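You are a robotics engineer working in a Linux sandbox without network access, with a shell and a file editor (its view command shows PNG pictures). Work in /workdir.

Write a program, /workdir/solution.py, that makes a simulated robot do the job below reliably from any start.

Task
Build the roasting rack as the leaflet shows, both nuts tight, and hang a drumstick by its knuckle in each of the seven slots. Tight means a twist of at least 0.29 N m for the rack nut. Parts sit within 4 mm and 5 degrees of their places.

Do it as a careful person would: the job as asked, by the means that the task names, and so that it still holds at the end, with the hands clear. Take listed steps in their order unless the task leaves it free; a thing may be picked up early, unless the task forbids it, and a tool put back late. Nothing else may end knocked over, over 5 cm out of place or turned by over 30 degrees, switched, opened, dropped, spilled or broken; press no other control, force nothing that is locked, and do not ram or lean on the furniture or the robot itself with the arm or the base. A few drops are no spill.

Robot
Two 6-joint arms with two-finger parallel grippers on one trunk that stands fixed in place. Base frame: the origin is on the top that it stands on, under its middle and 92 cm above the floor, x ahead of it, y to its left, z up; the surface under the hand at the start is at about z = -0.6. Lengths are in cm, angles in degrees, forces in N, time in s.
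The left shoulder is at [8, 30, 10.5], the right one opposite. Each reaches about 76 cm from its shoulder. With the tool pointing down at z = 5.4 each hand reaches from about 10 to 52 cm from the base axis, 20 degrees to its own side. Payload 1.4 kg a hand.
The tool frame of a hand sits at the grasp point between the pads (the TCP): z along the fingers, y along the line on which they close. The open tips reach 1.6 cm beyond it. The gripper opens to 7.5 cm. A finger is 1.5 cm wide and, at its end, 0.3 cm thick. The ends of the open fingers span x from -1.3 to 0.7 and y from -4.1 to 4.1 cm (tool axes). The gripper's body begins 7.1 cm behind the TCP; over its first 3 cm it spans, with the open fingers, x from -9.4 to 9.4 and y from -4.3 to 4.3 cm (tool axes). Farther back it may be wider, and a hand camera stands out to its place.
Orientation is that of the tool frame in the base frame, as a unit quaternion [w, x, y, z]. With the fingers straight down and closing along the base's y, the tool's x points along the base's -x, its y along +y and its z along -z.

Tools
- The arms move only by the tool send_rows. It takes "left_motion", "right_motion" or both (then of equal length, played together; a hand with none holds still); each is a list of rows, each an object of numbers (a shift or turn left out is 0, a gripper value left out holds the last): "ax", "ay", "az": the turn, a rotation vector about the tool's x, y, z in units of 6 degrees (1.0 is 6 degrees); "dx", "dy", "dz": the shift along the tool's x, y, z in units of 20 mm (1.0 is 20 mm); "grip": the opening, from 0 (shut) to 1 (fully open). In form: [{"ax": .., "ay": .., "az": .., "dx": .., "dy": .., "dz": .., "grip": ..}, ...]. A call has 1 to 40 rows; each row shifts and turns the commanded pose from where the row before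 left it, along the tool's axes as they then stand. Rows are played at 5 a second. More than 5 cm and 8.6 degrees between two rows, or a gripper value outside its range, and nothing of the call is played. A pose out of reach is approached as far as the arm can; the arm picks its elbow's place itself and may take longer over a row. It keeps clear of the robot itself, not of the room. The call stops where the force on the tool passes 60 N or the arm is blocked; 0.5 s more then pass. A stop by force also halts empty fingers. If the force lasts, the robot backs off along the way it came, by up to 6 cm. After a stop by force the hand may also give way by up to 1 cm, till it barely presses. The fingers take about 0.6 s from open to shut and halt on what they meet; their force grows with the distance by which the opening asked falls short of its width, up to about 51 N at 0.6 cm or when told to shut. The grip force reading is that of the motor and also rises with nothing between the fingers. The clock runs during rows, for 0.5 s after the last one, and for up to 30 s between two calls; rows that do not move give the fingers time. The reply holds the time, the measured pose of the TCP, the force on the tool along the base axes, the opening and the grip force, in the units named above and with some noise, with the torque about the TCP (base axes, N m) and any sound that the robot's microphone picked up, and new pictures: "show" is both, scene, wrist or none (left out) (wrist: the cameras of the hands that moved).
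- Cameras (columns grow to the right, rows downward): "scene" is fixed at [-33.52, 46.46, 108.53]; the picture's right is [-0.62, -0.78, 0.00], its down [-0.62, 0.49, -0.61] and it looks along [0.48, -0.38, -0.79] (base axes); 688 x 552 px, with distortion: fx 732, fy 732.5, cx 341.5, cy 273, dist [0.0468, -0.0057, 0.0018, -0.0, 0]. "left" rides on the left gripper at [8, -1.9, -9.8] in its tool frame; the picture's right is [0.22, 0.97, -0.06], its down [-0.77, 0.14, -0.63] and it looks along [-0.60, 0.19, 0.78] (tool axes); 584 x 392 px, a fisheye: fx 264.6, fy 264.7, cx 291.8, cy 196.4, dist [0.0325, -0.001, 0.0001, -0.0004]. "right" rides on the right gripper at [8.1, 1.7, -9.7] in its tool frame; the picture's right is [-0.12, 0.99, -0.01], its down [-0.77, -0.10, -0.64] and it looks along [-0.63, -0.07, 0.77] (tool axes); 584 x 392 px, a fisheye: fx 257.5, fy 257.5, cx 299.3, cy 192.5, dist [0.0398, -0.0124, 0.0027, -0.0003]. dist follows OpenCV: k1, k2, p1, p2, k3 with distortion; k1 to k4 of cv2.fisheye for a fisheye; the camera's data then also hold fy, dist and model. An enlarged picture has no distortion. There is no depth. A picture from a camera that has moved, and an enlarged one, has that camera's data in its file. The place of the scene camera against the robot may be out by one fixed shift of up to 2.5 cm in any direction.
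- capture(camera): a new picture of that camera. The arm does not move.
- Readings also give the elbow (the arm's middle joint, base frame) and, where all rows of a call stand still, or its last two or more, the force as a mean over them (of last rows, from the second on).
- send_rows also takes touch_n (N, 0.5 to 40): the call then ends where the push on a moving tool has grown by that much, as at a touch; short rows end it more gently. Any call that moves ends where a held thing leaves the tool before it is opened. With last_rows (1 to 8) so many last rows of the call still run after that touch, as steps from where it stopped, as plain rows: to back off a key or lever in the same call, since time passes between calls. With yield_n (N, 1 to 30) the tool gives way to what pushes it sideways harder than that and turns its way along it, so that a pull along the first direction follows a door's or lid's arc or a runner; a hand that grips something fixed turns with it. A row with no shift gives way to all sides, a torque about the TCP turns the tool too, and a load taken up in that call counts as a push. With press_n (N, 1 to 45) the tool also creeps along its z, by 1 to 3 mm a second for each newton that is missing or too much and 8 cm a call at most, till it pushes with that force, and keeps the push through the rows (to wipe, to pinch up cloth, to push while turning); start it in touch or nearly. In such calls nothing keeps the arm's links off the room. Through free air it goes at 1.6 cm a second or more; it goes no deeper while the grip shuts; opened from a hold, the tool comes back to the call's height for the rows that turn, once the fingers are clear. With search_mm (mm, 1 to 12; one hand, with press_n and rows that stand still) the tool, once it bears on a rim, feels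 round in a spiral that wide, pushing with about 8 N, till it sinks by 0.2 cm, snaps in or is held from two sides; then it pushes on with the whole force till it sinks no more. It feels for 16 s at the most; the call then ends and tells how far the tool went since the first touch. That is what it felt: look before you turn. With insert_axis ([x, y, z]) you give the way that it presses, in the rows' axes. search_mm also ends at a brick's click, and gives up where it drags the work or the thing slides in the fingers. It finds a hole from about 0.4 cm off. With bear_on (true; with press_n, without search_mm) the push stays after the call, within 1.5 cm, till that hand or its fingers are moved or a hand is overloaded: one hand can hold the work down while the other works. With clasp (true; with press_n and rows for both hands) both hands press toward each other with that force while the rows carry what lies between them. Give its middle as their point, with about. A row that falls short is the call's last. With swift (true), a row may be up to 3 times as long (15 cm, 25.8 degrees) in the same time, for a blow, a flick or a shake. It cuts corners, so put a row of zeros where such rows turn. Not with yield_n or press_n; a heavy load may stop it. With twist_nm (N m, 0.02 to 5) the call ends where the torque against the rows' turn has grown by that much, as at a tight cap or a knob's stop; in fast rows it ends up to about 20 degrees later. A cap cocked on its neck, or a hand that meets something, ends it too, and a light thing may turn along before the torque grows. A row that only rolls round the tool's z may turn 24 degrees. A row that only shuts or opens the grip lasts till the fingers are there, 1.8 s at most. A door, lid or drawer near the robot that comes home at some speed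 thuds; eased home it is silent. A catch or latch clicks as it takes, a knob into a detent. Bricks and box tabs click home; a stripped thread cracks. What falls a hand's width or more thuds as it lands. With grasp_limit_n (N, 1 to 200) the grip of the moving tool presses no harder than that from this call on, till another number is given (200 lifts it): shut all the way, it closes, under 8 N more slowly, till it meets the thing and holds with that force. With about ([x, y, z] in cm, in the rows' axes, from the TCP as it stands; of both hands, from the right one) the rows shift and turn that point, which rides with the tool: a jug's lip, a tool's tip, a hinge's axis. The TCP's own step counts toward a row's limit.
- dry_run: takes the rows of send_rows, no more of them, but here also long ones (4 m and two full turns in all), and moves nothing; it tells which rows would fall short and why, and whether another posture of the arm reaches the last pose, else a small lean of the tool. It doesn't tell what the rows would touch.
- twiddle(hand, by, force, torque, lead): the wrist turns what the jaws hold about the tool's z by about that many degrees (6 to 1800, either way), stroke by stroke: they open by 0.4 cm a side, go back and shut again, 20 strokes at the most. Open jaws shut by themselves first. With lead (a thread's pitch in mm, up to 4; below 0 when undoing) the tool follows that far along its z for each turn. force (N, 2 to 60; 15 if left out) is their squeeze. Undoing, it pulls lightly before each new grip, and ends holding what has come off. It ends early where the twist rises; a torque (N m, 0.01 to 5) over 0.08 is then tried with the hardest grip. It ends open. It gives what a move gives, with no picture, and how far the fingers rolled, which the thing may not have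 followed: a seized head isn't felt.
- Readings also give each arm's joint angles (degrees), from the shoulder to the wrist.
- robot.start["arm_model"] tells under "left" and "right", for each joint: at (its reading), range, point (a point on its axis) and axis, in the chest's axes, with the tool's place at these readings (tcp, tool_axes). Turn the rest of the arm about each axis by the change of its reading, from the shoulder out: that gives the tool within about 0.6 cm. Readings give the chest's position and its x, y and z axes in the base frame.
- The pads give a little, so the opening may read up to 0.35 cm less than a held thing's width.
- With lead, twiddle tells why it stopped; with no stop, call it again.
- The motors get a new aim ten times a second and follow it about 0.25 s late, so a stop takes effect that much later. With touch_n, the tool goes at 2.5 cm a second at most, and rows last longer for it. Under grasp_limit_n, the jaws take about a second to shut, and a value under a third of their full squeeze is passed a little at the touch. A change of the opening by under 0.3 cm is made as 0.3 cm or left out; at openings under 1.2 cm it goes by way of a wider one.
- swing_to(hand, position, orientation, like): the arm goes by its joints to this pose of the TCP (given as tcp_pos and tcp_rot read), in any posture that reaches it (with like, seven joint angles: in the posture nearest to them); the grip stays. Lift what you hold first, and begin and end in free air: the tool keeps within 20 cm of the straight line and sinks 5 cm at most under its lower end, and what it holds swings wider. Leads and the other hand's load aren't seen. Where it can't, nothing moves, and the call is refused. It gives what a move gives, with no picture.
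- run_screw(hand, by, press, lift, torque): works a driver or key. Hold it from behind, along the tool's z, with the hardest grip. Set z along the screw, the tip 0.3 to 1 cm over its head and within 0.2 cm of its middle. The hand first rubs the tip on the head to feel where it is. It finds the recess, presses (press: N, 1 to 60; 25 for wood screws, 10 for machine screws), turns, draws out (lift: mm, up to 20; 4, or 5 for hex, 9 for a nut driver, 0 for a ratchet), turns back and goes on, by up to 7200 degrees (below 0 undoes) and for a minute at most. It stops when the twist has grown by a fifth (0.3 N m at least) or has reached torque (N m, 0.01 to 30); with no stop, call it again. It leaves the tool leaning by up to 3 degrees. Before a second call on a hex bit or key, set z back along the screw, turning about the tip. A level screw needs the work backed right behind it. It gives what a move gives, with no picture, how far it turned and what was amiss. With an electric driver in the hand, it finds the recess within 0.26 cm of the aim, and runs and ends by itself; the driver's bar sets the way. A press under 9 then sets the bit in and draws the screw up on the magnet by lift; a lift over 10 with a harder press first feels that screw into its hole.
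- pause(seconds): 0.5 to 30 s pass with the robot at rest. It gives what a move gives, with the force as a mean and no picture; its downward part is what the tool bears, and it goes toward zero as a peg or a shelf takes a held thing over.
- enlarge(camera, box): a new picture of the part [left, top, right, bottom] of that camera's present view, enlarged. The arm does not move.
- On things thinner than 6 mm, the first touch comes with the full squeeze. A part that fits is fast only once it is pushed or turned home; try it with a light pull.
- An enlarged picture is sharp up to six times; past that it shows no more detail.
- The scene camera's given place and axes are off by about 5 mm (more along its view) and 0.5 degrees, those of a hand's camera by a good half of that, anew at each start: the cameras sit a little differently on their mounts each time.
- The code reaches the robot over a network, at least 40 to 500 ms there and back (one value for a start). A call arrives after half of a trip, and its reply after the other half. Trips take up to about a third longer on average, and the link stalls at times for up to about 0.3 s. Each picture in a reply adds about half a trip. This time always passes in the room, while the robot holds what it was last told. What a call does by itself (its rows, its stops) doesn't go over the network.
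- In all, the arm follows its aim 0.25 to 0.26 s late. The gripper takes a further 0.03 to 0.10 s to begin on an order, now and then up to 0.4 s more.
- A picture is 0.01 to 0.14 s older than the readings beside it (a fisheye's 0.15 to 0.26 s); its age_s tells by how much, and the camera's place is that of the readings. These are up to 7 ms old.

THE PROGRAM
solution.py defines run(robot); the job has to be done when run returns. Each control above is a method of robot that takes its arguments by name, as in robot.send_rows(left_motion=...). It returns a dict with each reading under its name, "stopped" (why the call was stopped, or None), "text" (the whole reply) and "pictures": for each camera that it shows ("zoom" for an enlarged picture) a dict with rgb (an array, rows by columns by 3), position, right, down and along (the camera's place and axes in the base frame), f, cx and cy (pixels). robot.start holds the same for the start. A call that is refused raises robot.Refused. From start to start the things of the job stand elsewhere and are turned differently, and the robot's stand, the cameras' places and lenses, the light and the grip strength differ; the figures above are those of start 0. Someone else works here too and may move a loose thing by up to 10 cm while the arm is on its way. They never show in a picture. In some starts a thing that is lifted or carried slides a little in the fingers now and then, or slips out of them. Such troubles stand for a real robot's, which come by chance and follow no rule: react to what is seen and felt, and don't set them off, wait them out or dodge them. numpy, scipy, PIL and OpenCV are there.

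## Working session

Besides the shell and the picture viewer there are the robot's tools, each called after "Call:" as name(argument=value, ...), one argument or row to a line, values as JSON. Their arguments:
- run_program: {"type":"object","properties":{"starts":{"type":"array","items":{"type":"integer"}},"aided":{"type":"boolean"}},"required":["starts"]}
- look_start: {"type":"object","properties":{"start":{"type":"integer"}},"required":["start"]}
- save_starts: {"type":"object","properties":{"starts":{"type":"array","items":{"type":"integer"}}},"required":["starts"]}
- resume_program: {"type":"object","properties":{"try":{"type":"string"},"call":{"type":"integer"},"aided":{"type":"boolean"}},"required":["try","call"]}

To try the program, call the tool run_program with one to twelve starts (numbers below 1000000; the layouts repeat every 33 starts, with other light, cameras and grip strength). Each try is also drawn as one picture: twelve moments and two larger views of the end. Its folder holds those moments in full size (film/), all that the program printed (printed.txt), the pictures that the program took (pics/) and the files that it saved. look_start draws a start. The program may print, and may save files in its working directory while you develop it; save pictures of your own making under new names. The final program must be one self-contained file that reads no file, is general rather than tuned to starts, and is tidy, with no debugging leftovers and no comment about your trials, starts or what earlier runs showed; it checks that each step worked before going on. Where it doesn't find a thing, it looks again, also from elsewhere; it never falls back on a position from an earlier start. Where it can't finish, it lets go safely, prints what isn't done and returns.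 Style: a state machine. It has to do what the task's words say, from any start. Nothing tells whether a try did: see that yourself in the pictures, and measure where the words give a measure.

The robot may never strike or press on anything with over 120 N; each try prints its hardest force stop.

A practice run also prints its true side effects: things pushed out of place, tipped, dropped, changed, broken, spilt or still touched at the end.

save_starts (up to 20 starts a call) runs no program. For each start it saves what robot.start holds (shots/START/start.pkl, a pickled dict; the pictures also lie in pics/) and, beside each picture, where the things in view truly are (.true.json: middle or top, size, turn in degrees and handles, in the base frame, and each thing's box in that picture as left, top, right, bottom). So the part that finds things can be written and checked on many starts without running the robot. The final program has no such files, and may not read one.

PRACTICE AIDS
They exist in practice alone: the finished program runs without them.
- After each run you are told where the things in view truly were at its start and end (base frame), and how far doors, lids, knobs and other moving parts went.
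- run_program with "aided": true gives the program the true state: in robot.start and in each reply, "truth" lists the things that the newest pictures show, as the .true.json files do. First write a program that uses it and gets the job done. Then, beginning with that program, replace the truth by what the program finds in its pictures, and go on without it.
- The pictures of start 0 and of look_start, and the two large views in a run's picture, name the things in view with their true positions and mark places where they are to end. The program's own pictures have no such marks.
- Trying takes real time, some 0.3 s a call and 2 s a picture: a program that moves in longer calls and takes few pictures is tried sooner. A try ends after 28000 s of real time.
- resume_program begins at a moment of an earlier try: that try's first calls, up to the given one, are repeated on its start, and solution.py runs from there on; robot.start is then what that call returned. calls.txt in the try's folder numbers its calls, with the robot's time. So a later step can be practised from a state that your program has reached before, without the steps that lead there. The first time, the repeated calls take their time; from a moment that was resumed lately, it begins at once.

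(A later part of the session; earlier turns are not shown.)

```bash
cd /workdir && cat src/cam.py
```

```text
# ----------------------------------------------------------------- pictures
def zoom_box(lens, centre, half):
    """Box of the fisheye picture whose enlargement shows the square of that centre and half width (tangents)."""
    rows, cols = lens["rgb"].shape[:2]
    middle, focal = np.array([lens["cx"], lens["cy"]]), np.array([lens["f"], lens["fy"]])
    angles = np.linspace(0, 1.45, 200)
    radii = angles * (1 + sum(k * angles ** (2 * i + 2) for i, k in enumerate(lens["dist"])))

    def box(p):
        return np.r_[p[:2], np.minimum(p[:2] + p[2:], [cols, rows])]

    def misfit(p):
        b = box(p)
        d = (np.array([(u, v) for u in np.linspace(b[0], b[2], 3) for v in np.linspace(b[1], b[3], 3)]) - middle) / focal
        r = np.linalg.norm(d, axis=1) + 1e-9
        t = d * (np.tan(np.interp(r, radii, angles)) / r)[:, None]
        lo, hi = t.min(0), t.max(0)
        return np.r_[(lo + hi) / 2 - centre, (hi - lo).max() / 2 - half, 0.03 * ((hi - lo) / 2 - half)]

    guess = middle + focal * unit(centre) * np.interp(math.atan(norm(centre)), angles, radii)
    guess = np.clip(guess, 30, [cols - 30, rows - 30])
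    fit = optimize.least_squares(misfit, np.r_[guess - 25, 50, 50], max_nfev=30,
                                 bounds=([0, 0, 20, 20], [cols - 20, rows - 20, cols, rows]))
    return [int(round(v)) for v in box(fit.x)]


def camera_pose(picture):
    axes = np.c_[picture["right"], picture["down"], picture["along"]]
    return pose(Rotation.from_matrix(axes).as_matrix(), picture["position"])


def blur(image, sigma):
    return cv2.GaussianBlur(image, (0, 0), sigma)


def sample(image, uv):
    """Bilinear values of an image at pixel places of any shape."""
    flat = np.asarray(uv, np.float32).reshape(-1, 2)
    padded = np.zeros((math.ceil(len(flat) / 512 + 1e-6) * 512, 2), np.float32)
    padded[:len(flat)] = flat
    out = cv2.remap(image, padded.reshape(-1, 512, 2), None, cv2.INTER_LINEAR, borderMode=cv2.BORDER_REPLICATE)
    return out.reshape(len(padded), -1)[:len(flat)].reshape(np.shape(uv)[:-1] + image.shape[2:])


def grid(lo, hi, step, z):
    """Points of a level raster, indexed [y, x]."""
    x, y = np.meshgrid(np.arange(lo[0], hi[0], step), np.arange(lo[1], hi[1], step))
    return np.stack([x, y, np.full_like(x, z)], -1)


FINGER_CORNERS = np.array([(0.8, 0, 1.8), (0.8, 0.35, 1.8), (-0.8, 0, 1.8), (-0.8, 0.35, 1.8), (-9, 0, -4.8), (-9, 3.5, -4.8),
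                           (0.9, 0, -6.5), (0.9, 2.6, -6.0)])


class View:
    """An enlarged picture of a hand camera, with the arm's angles and the camera's pose."""

    def __init__(self, picture, hand, q, opening):
        self.rgb, self.hand, self.q, self.opening = np.ascontiguousarray(picture["rgb"], np.uint8), hand, q, opening
        self.f, self.centre = picture["f"], np.array([picture["cx"], picture["cy"]])
        self.T = self.tool = self.play = self.covered = None
        self.doubt, self.cache = 0.15, {}

    @property
    def eye(self):
        return self.T[:3, 3]

    def tones(self):
        return np.log(self.rgb.astype(np.float32) + 12)

    def colours(self):
        """Brightness, red against green, and yellow against blue."""
        return self.tones() @ np.array([[0.2, 1.2, 0.4], [0.25, -1.2, 0.4], [0.15, 0, -0.8]], np.float32)

    def slopes(self, uv, sigma):
        """The colours' slopes to the right and downward at pixel places, over about sigma pixels."""
        level = int(np.clip(round(math.log2(max(sigma, 1) / 1.2)), 0, 4))
        if level not in self.cache:
            image = blur(self.colours(), 1.2 * 2 ** level)[::2 ** level, ::2 ** level]
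            self.cache[level] = [cv2.Sobel(image, cv2.CV_32F, *d, scale=0.45) for d in ((1, 0), (0, 1))]
        return np.concatenate([sample(s, uv / 2 ** level) for s in self.cache[level]], -1)

    def project(self, points):
        c = (points - self.eye) @ self.T[:3, :3]
        return c[..., :2] / np.maximum(c[..., 2:], 1e-2) * self.f + self.centre

    def magnification(self, points):
        return self.f / np.maximum((points - self.eye) @ self.T[:3, 2], 1.0)

    def inside(self, uv, border=2):
        return ((uv > border) & (uv < np.array(self.rgb.shape[1::-1]) - 1 - border)).all(-1)

    def hide(self, corners, below=99.0):
        """Rule out what lies, below some level, in the part of the picture that a thing with these corners covers."""
        if self.covered is None:
            self.covered = np.full(self.rgb.shape[:2], -99, np.float32)
            for side in (-1, 1):
                self.hide(apply(self.tool, (FINGER_CORNERS + Y * self.opening / 2) * (1, side, 1)))
        corners = corners[(corners - self.eye) @ self.T[:3, 2] > 1]
        if len(corners):
            hull = cv2.convexHull(self.project(corners).astype(np.int32))
            self.covered = np.maximum(self.covered, cv2.fillConvexPoly(self.covered.copy(), hull, float(below)))

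    def without(self, covers, below=99.0):
        """A copy of the view in which these things are ruled out too."""
        view = copy.copy(self)
        for corners in covers:
            view.hide(corners, below)
        return view

    def carried(self, tool):
        """A copy of the view as if the hand had stood at another pose; it holds for what rides with the hand."""
        view = copy.copy(self)
        view.T, view.tool = tool @ inv(self.tool) @ self.T, tool
        return view

    def shows(self, points):
        """Whether points fall in the picture, clear of the hand's own fingers and of all else that hides them."""
        self.hide(np.zeros((0, 3)))
        uv = self.project(points)
        return self.inside(uv) & (sample(self.covered, np.round(uv)) < points[..., 2])

    def rays(self, uv):
        t = (np.asarray(uv, float) - self.centre) / self.f
        return np.concatenate([t, np.ones_like(t[..., :1])], -1) @ self.T[:3, :3].T

    def on_level(self, uv, z):
        r = self.rays(uv)
        return self.eye + r * (z - self.eye[2]) / r[..., 2:]


# -------------------------------------------------------------- calibration
LINK_MASSES = ((1, 1.47, (0, 0, 13.2)), (2, 0.98, (12.2, 0, 5.4)), (3, 0.47, (0, 0, -5.8)),
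               (4, 0.4, (0, 0, -3.6)), (5, 0.7, (0, 0, -7)))
# An arm's errors: six joint offsets, four sags under weight, two plays, the camera's turn and shift on its mount,
# and the shift of the arm's foot against the counter, whose top is the plane z = 0 of all that follows.
ERROR_MEAN = np.r_[np.zeros(6), 0.06, 0.06, 0.22, 0.38, 0.23, 0.08, np.zeros(8), 0.5]
ERROR_SPREAD = np.r_[1.5, 0.7, 1.0, 2, 2, 3, 0.02, 0.03, 0.1, 0.3, 0.08, 0.08, [0.3] * 3, 0.4, 0.3, 0.4, [0.3] * 3]
SHARED_SPREAD = np.r_[np.zeros(20), 0.4]
ERROR_DOUBT = np.kron(np.eye(2), np.diag(ERROR_SPREAD ** 2)) + np.kron(np.ones((2, 2)), np.diag(SHARED_SPREAD ** 2))
PLAY_SPREAD = np.array([0.25, 0.08, 0.1, 0.15, 0.3, 0.15])
N_ERRORS = len(ERROR_DOUBT)
OWN_ERRORS = {"left": slice(0, N_ERRORS // 2), "right": slice(N_ERRORS // 2, N_ERRORS)}


def speckles(view):
    """The counter's dark specks in a view: pixel places, and the pattern around each as seen from above."""
    reach = min(2.1 * view.eye[2], 58.0)
    coarse = grid(view.eye - reach, view.eye + reach, 1.0, 0)
    coarse = coarse[view.inside(view.project(coarse)) & (np.linalg.norm(coarse - view.eye, axis=-1) < reach)]
    if len(coarse) < 30:
        return np.zeros((0, 2)), np.zeros((0, 81), np.float32)
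    points = grid(coarse.min(0) - 1, coarse.max(0) + 1, 0.1, 0)
    uv = view.project(points)
    grey = sample(blur(view.tones().mean(-1), 0.6), uv)
    busy = cv2.morphologyEx(blur(grey, 2.5), cv2.MORPH_GRADIENT, np.ones((9, 9))) > 0.22
    plain = view.inside(uv) & (np.linalg.norm(points - view.eye, axis=-1) < reach) & ~busy
    plain = cv2.erode(plain.astype(np.uint8), np.ones((7, 7)), borderValue=0) > 0
    depth = blur(grey, 3.0) - blur(grey, 1.1)
    r, c = np.nonzero(plain & (depth == cv2.dilate(depth, np.ones((5, 5)))) & (depth > 0.014))
    best = np.argsort(-depth[r, c])[:1500]
    r, c = r[best], c[best]
    at = np.stack([c, r], -1).astype(float)
    for k, (before, after) in enumerate(((depth[r, c - 1], depth[r, c + 1]), (depth[r - 1, c], depth[r + 1, c]))):
        at[:, k] += 0.5 * (before - after) / np.minimum(before + after - 2 * depth[r, c], -1e-9)
    pattern = np.tanh(sample(depth, at[:, None] + grid((-8, -8), (9, 9), 2, 0)[..., :2].reshape(-1, 2)) / 0.03)
    pattern[:, 40] = 0
    return view.project(points[0, 0] + np.c_[at, np.zeros(len(at))] * 0.1), unit(pattern).astype(np.float32)


def pair_up(places, patterns, other_places, other_patterns, within):
    """Indices of the specks that two sets share."""
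    if min(len(places), len(other_places)) < 12:
        return [], []
    near = spatial.cKDTree(places).sparse_distance_matrix(spatial.cKDTree(other_places), within, output_type="ndarray")
    likeness = np.zeros((len(places), len(other_places)), np.float32)
    likeness[near["i"], near["j"]] = (patterns @ other_patterns.T)[near["i"], near["j"]]
    j = likeness.argmax(1)
    i = np.nonzero((likeness.max(1) > 0.68) & (likeness.argmax(0)[j] == np.arange(len(j))))[0]
    if len(i) < 12:
        return [], []
    H, good = cv2.findHomography(places[i, :2], other_places[j[i], :2], cv2.RANSAC, 0.1, maxIters=4000)
    if H is None or good.sum() < 12:
        return [], []
    i = i[good[:, 0] > 0]
    return i, j[i]


def landing(view, uv):
    """Where pixels fall on the counter, and how that changes with the camera's turn and place."""
    points = view.on_level(uv, 0)
    v = points - view.eye
    slide = np.zeros((len(v), 2, 3))
    slide[:, 0, 0] = slide[:, 1, 1] = 1
    slide[:, :, 2] = -v[:, :2] / v[:, 2:]
    return points, np.concatenate([np.cross(v[:, None], slide), slide], -1)


def error_terms(hand, q):
    """How each of an arm's errors adds to its joint angles."""
    frames = chain(hand, q)
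    weights = [(k, frames[k][..., :3, :] @ (*c, 1), 0.0981 * m) for k, m, c in LINK_MASSES]
    M = np.zeros(np.shape(q) + ERROR_MEAN.shape) + np.eye(6, len(ERROR_MEAN))
    for j in range(1, 5):
        lever = sum(w * (c - frames[j][..., :3, 3]) for k, c, w in weights if k >= j)
        M[..., j, 5 + j] = np.cross(lever, frames[j][..., :3, JOINT_AXES[j]])[..., 2]
    M[..., 3, 10], M[..., 4, 11] = np.tanh(M[..., 3, 8] / 0.1), np.tanh(M[..., 4, 9] / 0.1)
    return M


class Calibration:
    """Where the hands truly are: learnt, and checked at each picture, from the specks of the counter."""

    def __init__(self, start):
        self.mount = {h: inv(read_pose(start, h)) @ camera_pose(start["pictures"][h]) for h in SIDE}
        self.errors, self.doubt = np.tile(ERROR_MEAN, 2), ERROR_DOUBT
        self.marks, self.patterns = np.zeros((0, 3)), np.zeros((0, 81), np.float32)

    def offset(self, hand, q):
        return error_terms(hand, q) @ self.errors[OWN_ERRORS[hand]]

    def stand(self, hand):
        return self.errors[OWN_ERRORS[hand]][18:]

    def camera(self, hand):
        """The camera's true pose in the tool frame."""
        e, mount = self.errors[OWN_ERRORS[hand]], self.mount[hand]
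        return pose(turn(e[12:15]) @ mount[:3, :3], mount[:3, 3] + e[15:18])

    def view(self, picture, hand, opening):
        view = View(picture, hand, inverse(hand, camera_pose(picture) @ inv(self.mount[hand])), opening)
        self.place(view, np.zeros(6))
        return view

    def place(self, view, play):
        """Set a view's pose; gives how its turn and place change with the errors and the play."""
        hand, terms = view.hand, error_terms(view.hand, view.q)
        frames = [shifted(f, self.stand(hand)) for f in chain(hand, view.q + self.offset(hand, view.q) + play)]
        view.play, view.tool, view.T = play.copy(), frames[-1], frames[-1] @ self.camera(hand)
        axes = np.radians([f[:3, a] for f, a in zip(frames, JOINT_AXES)])
        joints = np.c_[axes, np.cross(axes, [view.eye - f[:3, 3] for f in frames[:6]])].T
        own = joints @ terms
        own[:3, 12:15], own[3:, 15:18], own[3:, 18:] = np.radians(view.tool[:3, :3]), view.tool[:3, :3], np.eye(3)
        J = np.c_[np.zeros((6, N_ERRORS)), joints]
        J[:, OWN_ERRORS[hand]] = own
        return J

    def learn(self, views):
        """Fit both arms to overlapping views and map the specks; gives the views that are tied in."""
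        plays = np.zeros((len(views), 6))
        for within, tolerances in ((7.0, (5, 2, 0.5, 0.2, 0.1, 0.05)), (0.6, (0.1, 0.05, 0.04))):
            found = [speckles(v) for v in views]
            places = [v.on_level(uv, 0) for v, (uv, _) in zip(views, found)]
            pairs = [(a, b, *pair_up(places[a], found[a][1], places[b], found[b][1], within))
                     for a in range(len(views)) for b in range(a)]
            pairs = [p for p in pairs if len(p[2])]
            for tolerance in tolerances:
                self.adjust(views, plays, found, pairs, tolerance)
        places = [v.on_level(uv, 0) for v, (uv, _) in zip(views, found)]
        sums, counts = [p.copy() for p in places], [np.ones(len(p)) for p in places]
        for a, b, i, j in pairs:
            good = np.linalg.norm(places[a][i] - places[b][j], axis=1) < 0.08
            for one, k, other, m in ((a, i[good], b, j[good]), (b, j[good], a, i[good])):
                sums[one][k] += places[other][m]
                counts[one][k] += 1
        count = np.concatenate(counts)
        marks, patterns = np.concatenate(sums) / count[:, None], np.concatenate([f[1] for f in found])
        shared = np.nonzero(count > 1)[0]
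        shared = shared[np.unique(np.round(marks[shared] / 0.15), axis=0, return_index=True)[1]]
        self.marks, self.patterns, self.doubt = marks[shared], patterns[shared], ERROR_DOUBT
        return [v for v, specks in zip(views, found) if self.locate(v, specks)]

    def adjust(self, views, plays, found, pairs, tolerance):
        """One Gauss-Newton step over both arms' errors and each view's play."""
        H = linalg.block_diag(np.linalg.inv(ERROR_DOUBT), np.diag(np.tile(PLAY_SPREAD, len(views)) ** -2.0))
        g = H @ np.r_[self.errors - np.tile(ERROR_MEAN, 2), plays.ravel()]
        chains, landings = np.zeros((len(views), 6, len(g))), []
        for k, view in enumerate(views):
            chains[k][:, np.r_[:N_ERRORS, N_ERRORS + 6 * k + np.arange(6)]] = self.place(view, plays[k])
            landings.append(landing(view, found[k][0]))
        for a, b, i, j in pairs:
            e = (landings[a][0][i] - landings[b][0][j])[:, :2]
            w = 0.08 ** -2 / (1 + (e ** 2).sum(1) / tolerance ** 2) ** 2
            J, C = np.concatenate([landings[a][1][i], -landings[b][1][j]], -1), np.r_[chains[a], chains[b]]
            # A misfit counts relative to the cameras' height, or shrinking the whole scene would lessen it.
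            J[:, :, [5, 11]] -= e[:, :, None] / (views[a].eye[2] + views[b].eye[2])
            weighted = (J * w[:, None, None]).reshape(-1, 12).T
            H += C.T @ (weighted @ J.reshape(-1, 12)) @ C
            g += C.T @ (weighted @ e.ravel())
        step = -np.linalg.solve(H, g)
        self.errors += step[:N_ERRORS]
        plays += step[N_ERRORS:].reshape(-1, 6)
        for view, play in zip(views, plays):
            self.place(view, play)

    def locate(self, view, specks=None):
        """Tie a view to the mapped specks and refine the arms' errors by it; tells whether that worked."""
        uv, patterns = specks or speckles(view)
        shown = view.inside(view.project(self.marks), -10)
        marks = self.marks[shown]
        i, j = pair_up(view.on_level(uv, 0), patterns, marks, self.patterns[shown], 1.5)
        if len(i) < 20:
            return False
        before, x = self.errors, np.zeros(N_ERRORS + 6)
        prior = linalg.block_diag(np.linalg.inv(self.doubt), np.diag(PLAY_SPREAD ** -2.0))
        for tolerance in (2, 0.3, 0.1, 0.04, 0.04):
            chained = self.place(view, x[N_ERRORS:])
            points, J = landing(view, uv[i])
            e, J = (points - marks[j])[:, :2], J @ chained
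            w = 0.05 ** -2 / (1 + (e ** 2).sum(1) / tolerance ** 2) ** 2
            H = prior + np.einsum("n,nai,naj->ij", w, J, J, optimize=True)
            x -= np.linalg.solve(H, prior @ x + np.einsum("n,nai,na->i", w, J, e))
            self.errors = before + x[:N_ERRORS]
        self.doubt = np.linalg.inv(H)[:N_ERRORS, :N_ERRORS]
        self.place(view, x[N_ERRORS:])
        view.doubt = 0.03
        return True
```

```bash
cd /workdir && cat src/fit.py src/find.py src/dv.py; cat b.sh lg.sh
```

```text
# ------------------------------------------------------------------- shapes
# Nominal sizes; all parts share one scale, which is measured. Origins: the middle of the tray's, a post's and a
# nut's bottom, of the rail's top, and of the underside of a drumstick's knuckle. In the finished rack z is up.
TRAY_HALF, TRAY_FLOOR, TRAY_RIM = np.array([14.6, 7.0]), 0.4, 2.0
SOCKET_X, SOCKET_TOP, SOCKET_FLOOR = 12.1, 3.0, 0.4
POST_WIDTH, POST_SHOULDER, POST_LENGTH = 1.2, 13.5, 15.1
RAIL_HALF, RAIL_THICKNESS, SLOT_PITCH, SLOT_HALF, SLOT_END = np.array([13.5, 3.0]), 0.3, 5.8, 0.8, 0.9
NUT_RADIUS, NUT_HEIGHT = 1.3, 1.7
KNUCKLE_RADIUS, KNUCKLE_MIDDLE = 1.12, 0.62
DRUMSTICK_PROFILE = ((-10.4, 0), (-10.28, 0.55), (-9.8, 1.3), (-8.88, 1.8), (-7.5, 1.96), (-5.9, 1.78), (-4.1, 1.28),
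                     (-2.55, 0.78), (-1.4, 0.6), (-0.7, 0.58), (0, 0.68), (0.2, 1.08), (0.6, 1.13), (1.05, 1.03),
                     (1.22, 0.7), (1.27, 0))
SLOTS = [(SLOT_PITCH * (k - 1.5), -1) for k in range(4)] + [(SLOT_PITCH * (k - 1), 1) for k in range(3)]
# How a part's colour differs from what lies beside it, where that is known.
ANY, BRIGHTER, REDDER = (0, 0, 0), (1, 0, 0), (0, 0.4, 0.25)


def edges(a, b, first, second, sharp, cue):
    """Rows of short edge pieces: both ends, the faces' normals right and left, whether it is a crease, its cue."""
    a, b, first, second = np.broadcast_arrays(a, b, first, second)
    rows = []
    for p, q, m, n in zip(a, b, first, second):
        cuts = np.linspace(p, q, 1 + math.ceil(norm(q - p) / 0.7))
        rows += [np.r_[u, v, m, n, sharp, cue] for u, v in zip(cuts, cuts[1:])]
    return np.reshape(rows, (-1, 16))


def ring(radius, sides, centre):
    return turn(Z, (np.arange(sides) + 0.5) * 360 / sides) @ X * radius + centre


def rim(corners, cue=ANY):
    """Edges round a level face that lies to the left of the corners' way."""
    return edges(corners, np.roll(corners, -1, 0), Z, Z, 1, cue)


def lathe(profile, sides, creases=(), cue=ANY):
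    """Edges of a turned body, from heights and radii that run from its bottom to its top."""
    rings = [ring(r, sides, Z * z) for z, r in profile]
    faces = [unit(np.cross(np.roll(a + b, -1, 0) - a - b, b - a)) for a, b in zip(rings, rings[1:])]
    along = [edges(a, b, n, np.roll(n, 1, 0), sides == 4, cue) for a, b, n in zip(rings, rings[1:], faces) if abs(n[0, 2]) < 0.95]
    around = [edges(rings[k], np.roll(rings[k], -1, 0), faces[k - 1], faces[k], k in creases, cue) for k in range(1, len(faces))]
    return np.vstack(along + around)


def rail_corners():
    corners = []
    for side in (-1, 1):
        notches = [(x + dx * SLOT_HALF, y) for x, s in SLOTS if s == side
                   for dx, y in ((-1, RAIL_HALF[1]), (-1, SLOT_END), (1, SLOT_END), (1, RAIL_HALF[1]))]
        corners += [(-side * x, side * y, 0) for x, y in [RAIL_HALF * (-1, 1), *notches, RAIL_HALF]]
    return np.array(corners)


DIAGONAL = math.sqrt(0.5)
STUD_PROFILE = ((POST_SHOULDER + RAIL_THICKNESS, 0.3), (POST_LENGTH - 0.15, 0.3), (POST_LENGTH, 0.2), (POST_LENGTH, 0))
BAR = lathe([(z, r * POST_WIDTH * DIAGONAL) for z, r in ((0, 0), (0, 1), (POST_SHOULDER, 1), (POST_SHOULDER, 0))], 4, (1, 2))
SOCKET = np.vstack([rim(ring(width * DIAGONAL, 4, Z * SOCKET_TOP)[::way], BRIGHTER) for width, way in ((2.1, 1), (1.3, -1))])
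KNOB = lathe(((0, 0), (0, 0.76), (0.5, 1.26), (NUT_HEIGHT - 0.15, 1.26), (NUT_HEIGHT, 1.16), (NUT_HEIGHT, 0)), 20, (2, 4))
MEAT = np.array([row for row in lathe(DRUMSTICK_PROFILE[:9], 12) if row[2] != row[5]])
OUTLINES = {
    "tray": np.vstack([SOCKET + np.r_[[x, 0, 0] * 2, np.zeros(10)] for x in (-SOCKET_X, SOCKET_X)]),
    "post": np.vstack([np.repeat(BAR, np.where(BAR[:, 2] == BAR[:, 5], 4, 1), 0), lathe(STUD_PROFILE, 12, (2,))]),
    "rail": np.vstack([rim(rail_corners())] + [rim(ring(0.43, 10, X * x)[::-1]) for x in (-SOCKET_X, SOCKET_X)]),
    "nut": KNOB[(KNOB[:, 2] > 0) | (KNOB[:, 5] == 0)],
    "drumstick": np.vstack([lathe(DRUMSTICK_PROFILE[:9], 24, cue=REDDER), lathe(DRUMSTICK_PROFILE[8:], 16)]),
}
OUTLINES["knuckle"] = np.repeat(lathe(DRUMSTICK_PROFILE[10:], 16), 2, 0)
OUTLINES["stud"] = np.repeat(lathe(STUD_PROFILE, 12, (2,)), 2, 0)
OUTLINES["standing post"] = OUTLINES["post"][OUTLINES["post"][:, 2] > SOCKET_TOP]
OUTLINES["frame"] = np.vstack([OUTLINES["tray"]] + [OUTLINES["standing post"] + np.r_[[x, 0, SOCKET_FLOOR] * 2, np.zeros(10)]
                                                    for x in (-SOCKET_X, SOCKET_X)])


def corners_of(shape, T, scale):
    return apply(T, OUTLINES[shape][:, :3] * scale)


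def facing_edges(outline, scale, eye):
    """The pieces of an outline that show from a point: their ends, in the part's frame like the point, and their cues."""
    ends = outline[:, :6].reshape(-1, 2, 3) * scale
    sight = eye - ends.mean(1)
    first, second = (sight * outline[:, 6:9]).sum(1) > 0, (sight * outline[:, 9:12]).sum(1) > 0
    keep = (first != second) | (first & (outline[:, 12] > 0))
    keep &= norm(np.cross(unit(sight), unit(ends[:, 1] - ends[:, 0]))) > 0.3
    return np.where(second[:, None, None], ends, ends[:, ::-1])[keep], outline[keep, 13:]


def visible_edges(outline, T, scale, view):
    ends, cues = facing_edges(outline, scale, apply(inv(T), view.eye))
    shown = view.shows(apply(T, ends)).all(1)
    return ends[shown], cues[shown]


def edge_strength(slopes, along, cue):
    """From 0 to 1: how clearly these colour slopes make an edge that runs in the given direction."""
    u, v = along[..., :1], along[..., 1:]
    across, lengthwise = slopes[..., :3] * v - slopes[..., 3:] * u, slopes[..., :3] * u + slopes[..., 3:] * v
    contrast = np.maximum(np.where(cue.any(-1), (across * cue).sum(-1) - abs((lengthwise * cue).sum(-1)),
                                   norm(across) - 1.5 * norm(lengthwise)), 0)
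    return contrast / (contrast + 0.06)


class Fit:
    """A part's pose, found by laying its outline on the edges in some views.

    The spread says how far it may lie from the guess: three shifts and three turns in the given frame.
    The support is the share of the outline that lies on an edge."""

    def __init__(self, outline, views, guess, scale, frame, spread, scale_spread=0.0):
        self.outline, self.views, self.guess, self.frame = outline, views, guess, frame
        self.first_scale, self.spread = scale, np.maximum(np.r_[spread, scale_spread], 1e-5)
        self.T, self.scale, self.support, self.merit, self.pieces = guess, scale, 0.0, -1.0, 0
        for start in self.candidates():
            self.refine(start)

    def placed(self, x):
        return self.frame @ pose(turn(x[..., 3:6]), x[..., :3]) @ inv(self.frame) @ self.guess

    def candidates(self):
        """The guess, and the best few of many poses around it."""
        x = np.random.default_rng(0).uniform(-2, 2, (1500, 7)) * self.spread * (1, 1, 1, 1, 1, 1, 0)
        poses, score = self.placed(x), np.zeros(len(x))
        levers = norm(np.cross(apply(inv(self.frame) @ self.guess, self.outline[:, :3])[:, None], np.eye(3))).mean(0)
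        reach = self.spread[:6] * np.r_[1, 1, 1, np.radians(levers)]
        coarse = float(np.clip(np.sort(reach)[-3:].mean() / 3, 0.04, 0.25))
        for view in self.views:
            ends, cue = visible_edges(self.outline, self.guess, self.scale, view)
            if len(ends):
                every = 1 + len(ends) // 80
                uv = view.project(np.einsum("mij,nkj->mnki", poses[:, :3, :3], ends[::every]) + poses[:, None, None, :3, 3])
                slopes = view.slopes(uv.mean(2), coarse * np.median(view.magnification(apply(self.guess, ends))))
                score += edge_strength(slopes, unit(uv[:, :, 1] - uv[:, :, 0]), cue[::every]).sum(1) * every
        chosen = [np.zeros(7)]
        for k in np.argsort(-score)[:60]:
            if len(chosen) < 5 and min(norm((x[k] - c)[:6] / self.spread[:6] * reach) for c in chosen) > 2 * coarse:
                chosen.append(x[k])
        return chosen

    def matches(self, view, x, reach):
        """For each visible piece: how far off the nearest edge is, how clear it is, and how the piece moves with x."""
        T, scale = self.placed(x), self.first_scale * (1 + x[6])
        ends, cue = visible_edges(self.outline, T, scale, view)
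        middle, uv = ends.mean(1), view.project(apply(T, ends))
        size, along = view.magnification(apply(T, middle)), unit(uv[:, 1] - uv[:, 0])
        if not len(ends):
            return np.zeros(0), np.zeros(0), np.zeros(0), np.zeros((0, 9))
        across, grain = along[:, ::-1] * (1, -1), 0.02 + 0.7 / size
        offsets = np.linspace(-1, 1, 21) * (reach + 2 * grain)[:, None]
        spots = uv[:, :1] + (uv[:, 1:] - uv[:, :1]) * np.linspace(0.15, 0.85, 4)[:, None]
        spots = spots[:, None] + (offsets * size[:, None])[..., None, None] * across[:, None, None]
        strength = edge_strength(view.slopes(spots, np.median(size) * (reach / 10 + 0.01)).mean(2), along[:, None], cue[:, None])
        peaks = strength[:, 1:-1] * (strength[:, 1:-1] >= np.maximum(strength[:, :-2], strength[:, 2:]))
        n, k = np.arange(len(ends)), 1 + (peaks * np.exp(-np.linspace(-0.9, 0.9, 19) ** 2)).argmax(1)
        before, top, after = strength[n, k - 1], strength[n, k], strength[n, k + 1]
        between = np.clip(0.5 * (before - after) / np.minimum(before + after - 2 * top, -1e-9), -0.5, 0.5)
        nudges = np.diag([1e-3] * 3 + [1e-2] * 3 + [1e-4])
        moved = [view.project(apply(P, middle * (1 + d[6]))) for P, d in zip(self.placed(x + nudges), nudges)]
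        J = ((moved - view.project(apply(T, middle))) * across).sum(-1).T / np.diag(nudges) / size[:, None]
        return offsets[n, k] + between * (offsets[:, 1] - offsets[:, 0]), peaks[n, k - 1], grain, np.c_[J, across]

    def refine(self, start):
        """Draw the outline onto the edges, each view being allowed a small shift; keep the result if it is the best."""
        apart = any(norm(v.eye - self.views[0].eye) > 0.1 for v in self.views)
        spread = np.r_[self.spread, np.repeat([v.doubt if apart else 1e-4 for v in self.views], 2)]
        x = np.r_[start, np.zeros(2 * len(self.views))]
        for reach in (0.35, 0.25, 0.15, 0.08, 0.04, 0.02):
            H, g, agreement = np.diag(spread ** -2.0), -x / spread ** 2, []
            for k, view in enumerate(self.views):
                own = np.r_[:7, 7 + 2 * k, 8 + 2 * k]
                off, clarity, grain, J = self.matches(view, x[:7], reach + norm(x[own[7:]]))
                off = off - J[:, 7:] @ x[own[7:]]
                agreement.append(clarity / (1 + (off / (1.5 * grain + reach / 2)) ** 2) ** 2)
                weighted = J.T * agreement[-1] / (1.5 * grain) ** 2
                H[np.ix_(own, own)] += weighted @ J
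                g[own] += weighted @ off
            x += np.linalg.solve(H, g)
        agreement = np.concatenate(agreement)
        merit = (agreement.sum() - 0.1 * ((x / spread) ** 2).sum()) / (len(agreement) + 5)
        if merit > self.merit and len(agreement):
            self.T, self.scale, self.merit = self.placed(x[:7]), self.first_scale * (1 + x[6]), merit
            self.support, self.pieces = float((agreement > 0.2).mean()), len(agreement)


def refit(outline, views, guess, scale, frame, spread, wider=4):
    """A fit near the guess or, where that is clearly better, so many times farther from it."""
    near = Fit(outline, views, guess, scale, frame, spread)
    if near.support > 0.85:
        return near
    far = Fit(outline, views, guess, scale, frame, np.multiply(spread, wider))
    far = Fit(outline, views, far.T, scale, frame, spread)
    return far if far.support > near.support + 0.1 else near


# ---------------------------------------------------------------- searching
CELL, COUNTER = 0.2, ((2, -75), (62, 55))
# The ways in which a part may rest, and how far it may be from them.
RESTS = {
    "rail": [(pose(p=Z * z), (0.2, 0.2, 0.4, 1, 1, 1)) for z in (2.2, 0.8)],
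    "post": [(pose(p=Z * 0.5), (0.2, 0.2, 0.3, 0.1, 0.1, 23)), (pose(turn(Y, 90), (-7, 0, 1.1)), (0.4, 0.4, 0.5, 3, 3, 2))],
    "nut": [(pose(p=Z * 0.5), (0.2, 0.2, 0.3, 0, 0, 0)), (pose(turn(Y, 90), (-0.9, 0, 1.7)), (0.2, 0.2, 0.3, 0, 0, 8))],
    "drumstick": [(pose(turn(Y, 95), (4.5, 0, 1.9)), (0.3, 0.3, 0.4, 3, 3, 3)), (pose(turn(Y, 78), (4.5, 0, 3.7)), (0.4, 0.4, 0.5, 5, 5, 3)),
                  (pose(p=Z * 10.8), (0.5, 0.5, 0.3, 6, 6, 0))],
}


def trust(view, points):
    """How much a view counts at these points: the more, the nearer and the steeper it sees them."""
    shown = cv2.erode(view.shows(points).astype(np.uint8), np.ones((5, 5)))
    return np.float32(shown * view.eye[2] ** 4 / norm(points - view.eye) ** 6)


def peaks(score, count, apart):
    """Rows and columns of the highest summits that lie so many cm apart."""
    r, c = np.nonzero((score == ndimage.maximum_filter(score, int(2 * apart / CELL))) & (score > 0.1))
    return np.c_[r, c][np.argsort(-score[r, c])[:count]]


def level_matches(views, outline, rest, scale, count):
    """Poses in which an outline, as seen from above, lies best on the edges that the views agree on."""
    ends, cues = facing_edges(outline, scale, apply(inv(rest), 300 * Z))
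    ends, cues = apply(rest, ends[::1 + len(ends) // 70]), cues[::1 + len(ends) // 70]
    points, slopes, weights = grid(*COUNTER, CELL, np.median(ends[..., 2])), 0, 1e-6
    for view in views:
        image, weight = blur(sample(view.colours(), view.project(points)), 0.8), trust(view, points)[..., None]
        slopes += weight * np.dstack([cv2.Sobel(image, cv2.CV_32F, *d, scale=0.3) for d in ((1, 0), (0, 1))])
        weights += weight
    slopes, strengths, pad, (rows, cols) = slopes / weights, {}, int(16 / CELL), points.shape[:2]
    best, best_yaw = np.zeros((2, rows, cols), np.float32)
    for yaw in np.arange(0, 360, 20 / norm(ends[..., :2]).max()):
        turned, score = ends @ turn(Z, yaw).T, np.zeros_like(best)
        ways = np.round(heading(turned[:, 0] - turned[:, 1]) / 15) % 24
        for (c, r, _), way, cue in zip(np.round(turned.mean(1) / CELL).astype(int) + pad, ways, cues):
            if (way, *cue) not in strengths:
                strengths[(way, *cue)] = np.pad(edge_strength(slopes, turn(Z, 15 * way)[:2, 0], cue), pad).astype(np.float32)
            score += strengths[(way, *cue)][r:r + rows, c:c + cols]
        best_yaw[score > best] = yaw
        best = np.maximum(best, score)
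    return [pose(turn(Z, best_yaw[r, c]), points[r, c] * (1, 1, 0)) @ rest for r, c in peaks(best / len(ends), count, 2.2)]


def upright_matches(views, rest, count):
    """Poses at which the views agree on the two sides of a thin upright bar."""
    floor, scores = grid(*COUNTER, CELL, 0), []
    for z in (4, 7, 10, 12.5):
        points, score, weights = floor + Z * z, 0, 0.3
        for view in views:
            shown = view.shows(points)
            p = points[shown]
            sight = unit(p - view.eye)
            along = unit(view.project(p + Z) - view.project(p))
            sides = [edge_strength(view.slopes(view.project(p + d * unit(np.cross(sight, Z))), 2), along, np.zeros(3)) for d in (-0.7, 0.7)]
            weight, both = np.zeros((2, *shown.shape))
            weight[shown], both[shown] = np.minimum(3 * norm(sight[:, :2]), 1) * (25 / norm(p - view.eye)) ** 2, np.minimum(*sides)
            score, weights = score + weight * both, weights + weight
        scores.append(score / weights)
    return [shifted(rest, floor[r, c]) for r, c in peaks(np.prod(scores, 0) ** (1 / len(scores)), count, 2.2)]


def red_matches(views, rest, count):
    """Poses at which the views agree on something red that rises from the counter."""
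    floor, score, weights = grid(*COUNTER, CELL, 0), 0, 1e-4
    for view in views:
        redness = view.colours() @ np.float32(REDDER)
        red = np.float32(redness > np.median(redness) + 0.15)
        for points in (floor + 2.5 * Z, floor + 5 * Z):
            score, weights = score + trust(view, points) * sample(red, view.project(points)), weights + trust(view, points)
    return [shifted(rest, floor[r, c]) for r, c in peaks(blur(score / weights, 5), count, 2.2)]


def best_views(views, points, count=5):
    """The views that show these points whole and largest."""
    return sorted(views, key=lambda v: -v.shows(points).mean() ** 2 * v.f / norm(points.mean(0) - v.eye))[:count]


def confirm(views, shape, guess, scale, spread, scale_spread=0.0):
    points = corners_of(shape, guess, scale)
    return Fit(OUTLINES[shape], best_views(views, points), guess, scale, pose(p=points.mean(0)), spread, scale_spread)


def find_tray(views):
    """Fits of the tray to pairs of sockets; their distance gives the scale of all parts."""
    sockets = [T[:3, 3] for T in level_matches(views, SOCKET, pose(), 1.0, 6)]
    return [confirm(views, "tray", pose(turn(Z, heading(a - b)), (a + b) / 2), norm(a - b) / (2 * SOCKET_X), (0.1, 0.1, 0, 0, 0, 0.5), 0.01)
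            for a in sockets for b in sockets if a[1] < b[1] and abs(norm(a - b) / (2 * SOCKET_X) - 1) < 0.14]


def find(views, kind, scale, count, fallen=False):
    """Fits of a kind of part at the places where it seems to be; one that may have fallen can rest in more ways."""
    fits = []
    for rest, spread in RESTS[kind] if fallen else RESTS[kind][:1]:
        if kind == "post" and rest[2, 2] > 0.7:
            shape, guesses = "standing post", upright_matches(views, rest, count)
        elif kind == "drumstick" and rest[2, 2] > 0.7:
            shape, guesses = kind, red_matches(views, pose(p=rest[:3, 3] * scale), count)
        else:
            shape, guesses = kind, level_matches(views, OUTLINES[kind], rest, scale, count)
        if fallen:
            guesses = [confirm(views, shape, guess, scale, spread).T for guess in guesses]
        fits += [confirm(views, shape, guess, scale, spread) for guess in guesses]
    return fits


def swung(view, pivot, scale):
    """The pose, about its knuckle between the pads, in which a drumstick's meat covers most of what is redder than bone."""
    swing, tilt = combinations(range(-80, 121, 4), range(-24, 25, 3))
    poses = pivot @ pose(turn(Y, swing) @ turn(X, 180 + tilt)) @ pose(p=-KNUCKLE_MIDDLE * scale * Z)
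    points, normals = (v @ poses[:, :3, :3].swapaxes(1, 2) for v in ((MEAT[:, :3] + MEAT[:, 3:6]) * scale / 2, MEAT[:, 6:9]))
    points += poses[:, None, :3, 3]
    areas = np.maximum((normals * (view.eye - points)).sum(-1), 0) * norm(MEAT[:, 3:5]) / norm(view.eye - points) ** 3
    areas *= view.without([apply(pivot, np.vstack([ring(1.0, 8, Z * z) for z in (-0.5, 0.5)]))]).shows(points)
    meat, bone = (sample(view.colours() @ np.float32(REDDER), view.project(p)) for p in (points, apply(pivot, ring(0.4, 9, 0))))
    return poses[(areas * np.clip((meat - np.median(bone) - 0.13) / 0.06, -1, 1)).sum(1).argmax()]


def relief(views, floor):
    """Heights of the tall things on a raster: at each cell the level at which the views' patterns agree best."""
    levels, greys, scores = np.arange(29.0), [blur(v.tones().mean(-1), 1.2) for v in views], []
    for z in levels:
        points, total, squares, count = floor + Z * z, 0, 0, 0
        for view, grey in zip(views, greys):
            seen = np.float32((trust(view, points) > 0) & (norm(points - view.eye) < 3.2 * (view.eye[2] - z)))
            image = sample(grey, view.project(points))
            detail = image - blur(image, 2)
            detail *= seen / np.sqrt(blur(detail ** 2, 2.5) + 0.02 ** 2)
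            total, squares, count = total + detail, squares + detail ** 2, count + seen
        scores.append(blur((total ** 2 - squares) / (count * (count - 1) + 4), 2))
    heights = levels[np.argmax(scores, 0)] * (np.max(scores, 0) > 0.35)
    patches = ndimage.label(heights > 6)[0]
    return heights * (patches > 0) * (np.bincount(patches.ravel())[patches] > 25)

import os as _os, traceback as _tb, sys as _sys, glob as _glob, json as _json
_out=open('out.txt','w'); _rob=None; _t0=_tm.time()
def P(*a): print('[%d]'%(len(_rob.log)-1),*['%.2f'%x if isinstance(x,float) else x for x in a],file=_out,flush=True)
_nfit=[0]; CAP=7000
def show(s,guess):
    _nfit[0]+=1; D=inv(s.frame)@s.T@inv(guess)@s.frame; views=s.views
    P('  fit%d'%_nfit[0],[n for n,o in OUTLINES.items() if o is s.outline][0],s.T[:3,3],'d',D[:3,3],turn_of(D),'sup',s.support,float(s.merit),s.pieces,''.join('L' if v.doubt<.1 else '-' for v in views))
    ims=[]
    for v in views[-3:]:
        im=v.rgb[...,::-1].copy()
        for e in visible_edges(s.outline,s.T,s.scale,v)[0]:
            cv2.polylines(im,[np.clip(v.project(apply(s.T,np.array([e[0]*.75+e[1]*.25,e[0]*.25+e[1]*.75])))*16,-1e6,1e6).astype(np.int32).reshape(-1,1,2)],False,(0,255,0),1,cv2.LINE_AA,4)
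        ims.append(cv2.resize(im,(584,584)))
    if ims: cv2.imwrite('fit%03d.jpg'%_nfit[0],np.hstack(ims))
_refit=refit
def refit(o,v,guess,*a):
    f=_refit(o,v,guess,*a); show(f,guess); return f
def dump(o):
    if isinstance(o,Rec): return 'robot'
    if isinstance(o,type) and globals().get(o.__name__) is o: return 'class '+o.__name__
    if isinstance(o,Exception): return 'trouble'
    if o is _rob.Refused: return 'class Trouble'
def checkpoint(name,J):
    V=J.__dict__.pop('views',None)
    if V: _pk.dump((J.calibration.__dict__,[v.__getstate__() for v in V],[]),open('cal.pkl','wb'))
    if name in('choose','rise','recover'): return
    P('time',_rob.log[-1][2].get('clock'),int(_tm.time()-_t0))
    p=_pk.Pickler(open('ck_%d.pkl'%(len(_rob.log)-1+OFFSET),'wb')); p.persistent_id=dump; p.dump(J); _rob.save()
    if name==STOP or _tm.time()-_t0>CAP or len(J.troubles)>9: print('CUT'); raise KeyboardInterrupt
def restore(f):
    u=_pk.Unpickler(open(f,'rb')); u.persistent_load=lambda i:_rob if i=='robot' else Trouble() if i=='trouble' else globals()[i[6:]]; return u.load()
View.__getstate__=lambda s:dict(s.__dict__,cache={})
def run(robot):
    global _rob
    _rob=robot=Rec(robot)
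    try:
        if RESUME:
            J=restore('/workdir/runs/%s/ck_%d.pkl'%(RESUME,OFFSET)); st=J.state; Job.rise=lambda s:(HOOK(s) or st)
        else: J=Job(robot)
        J.run()
    except KeyboardInterrupt: pass
    except Exception: P(_tb.format_exc()); print('EXC')
    finally: robot.save()
def HOOK(J): pass
#!/bin/bash
# b.sh [resume_run call [stop_state [hookfile]]]
cd /workdir; (for f in kin cam fit find arm room plan job rec dv $4; do cat src/$f.py; done; echo "RESUME,OFFSET,STOP='$1',${2:-0},'$3'") > solution.py; python -c "import ast;ast.parse(open('/workdir/solution.py').read())"; python -m pyflakes solution.py 2>/dev/null | head
#!/bin/bash
# lg.sh run from to [pattern to drop]
awk -v a=$2 -v b=$3 '{n=substr($1,2)+0; if(n>=a&&n<=b)print}' /workdir/runs/$1/out.txt | grep -v -E "${4:-cand|STATE choose| time }" | sed -e 's/  */ /g' -e 's/\[ /[/g' -e 's/ \]/]/g' -e 's/ sag .*//' | cut -c1-170
```

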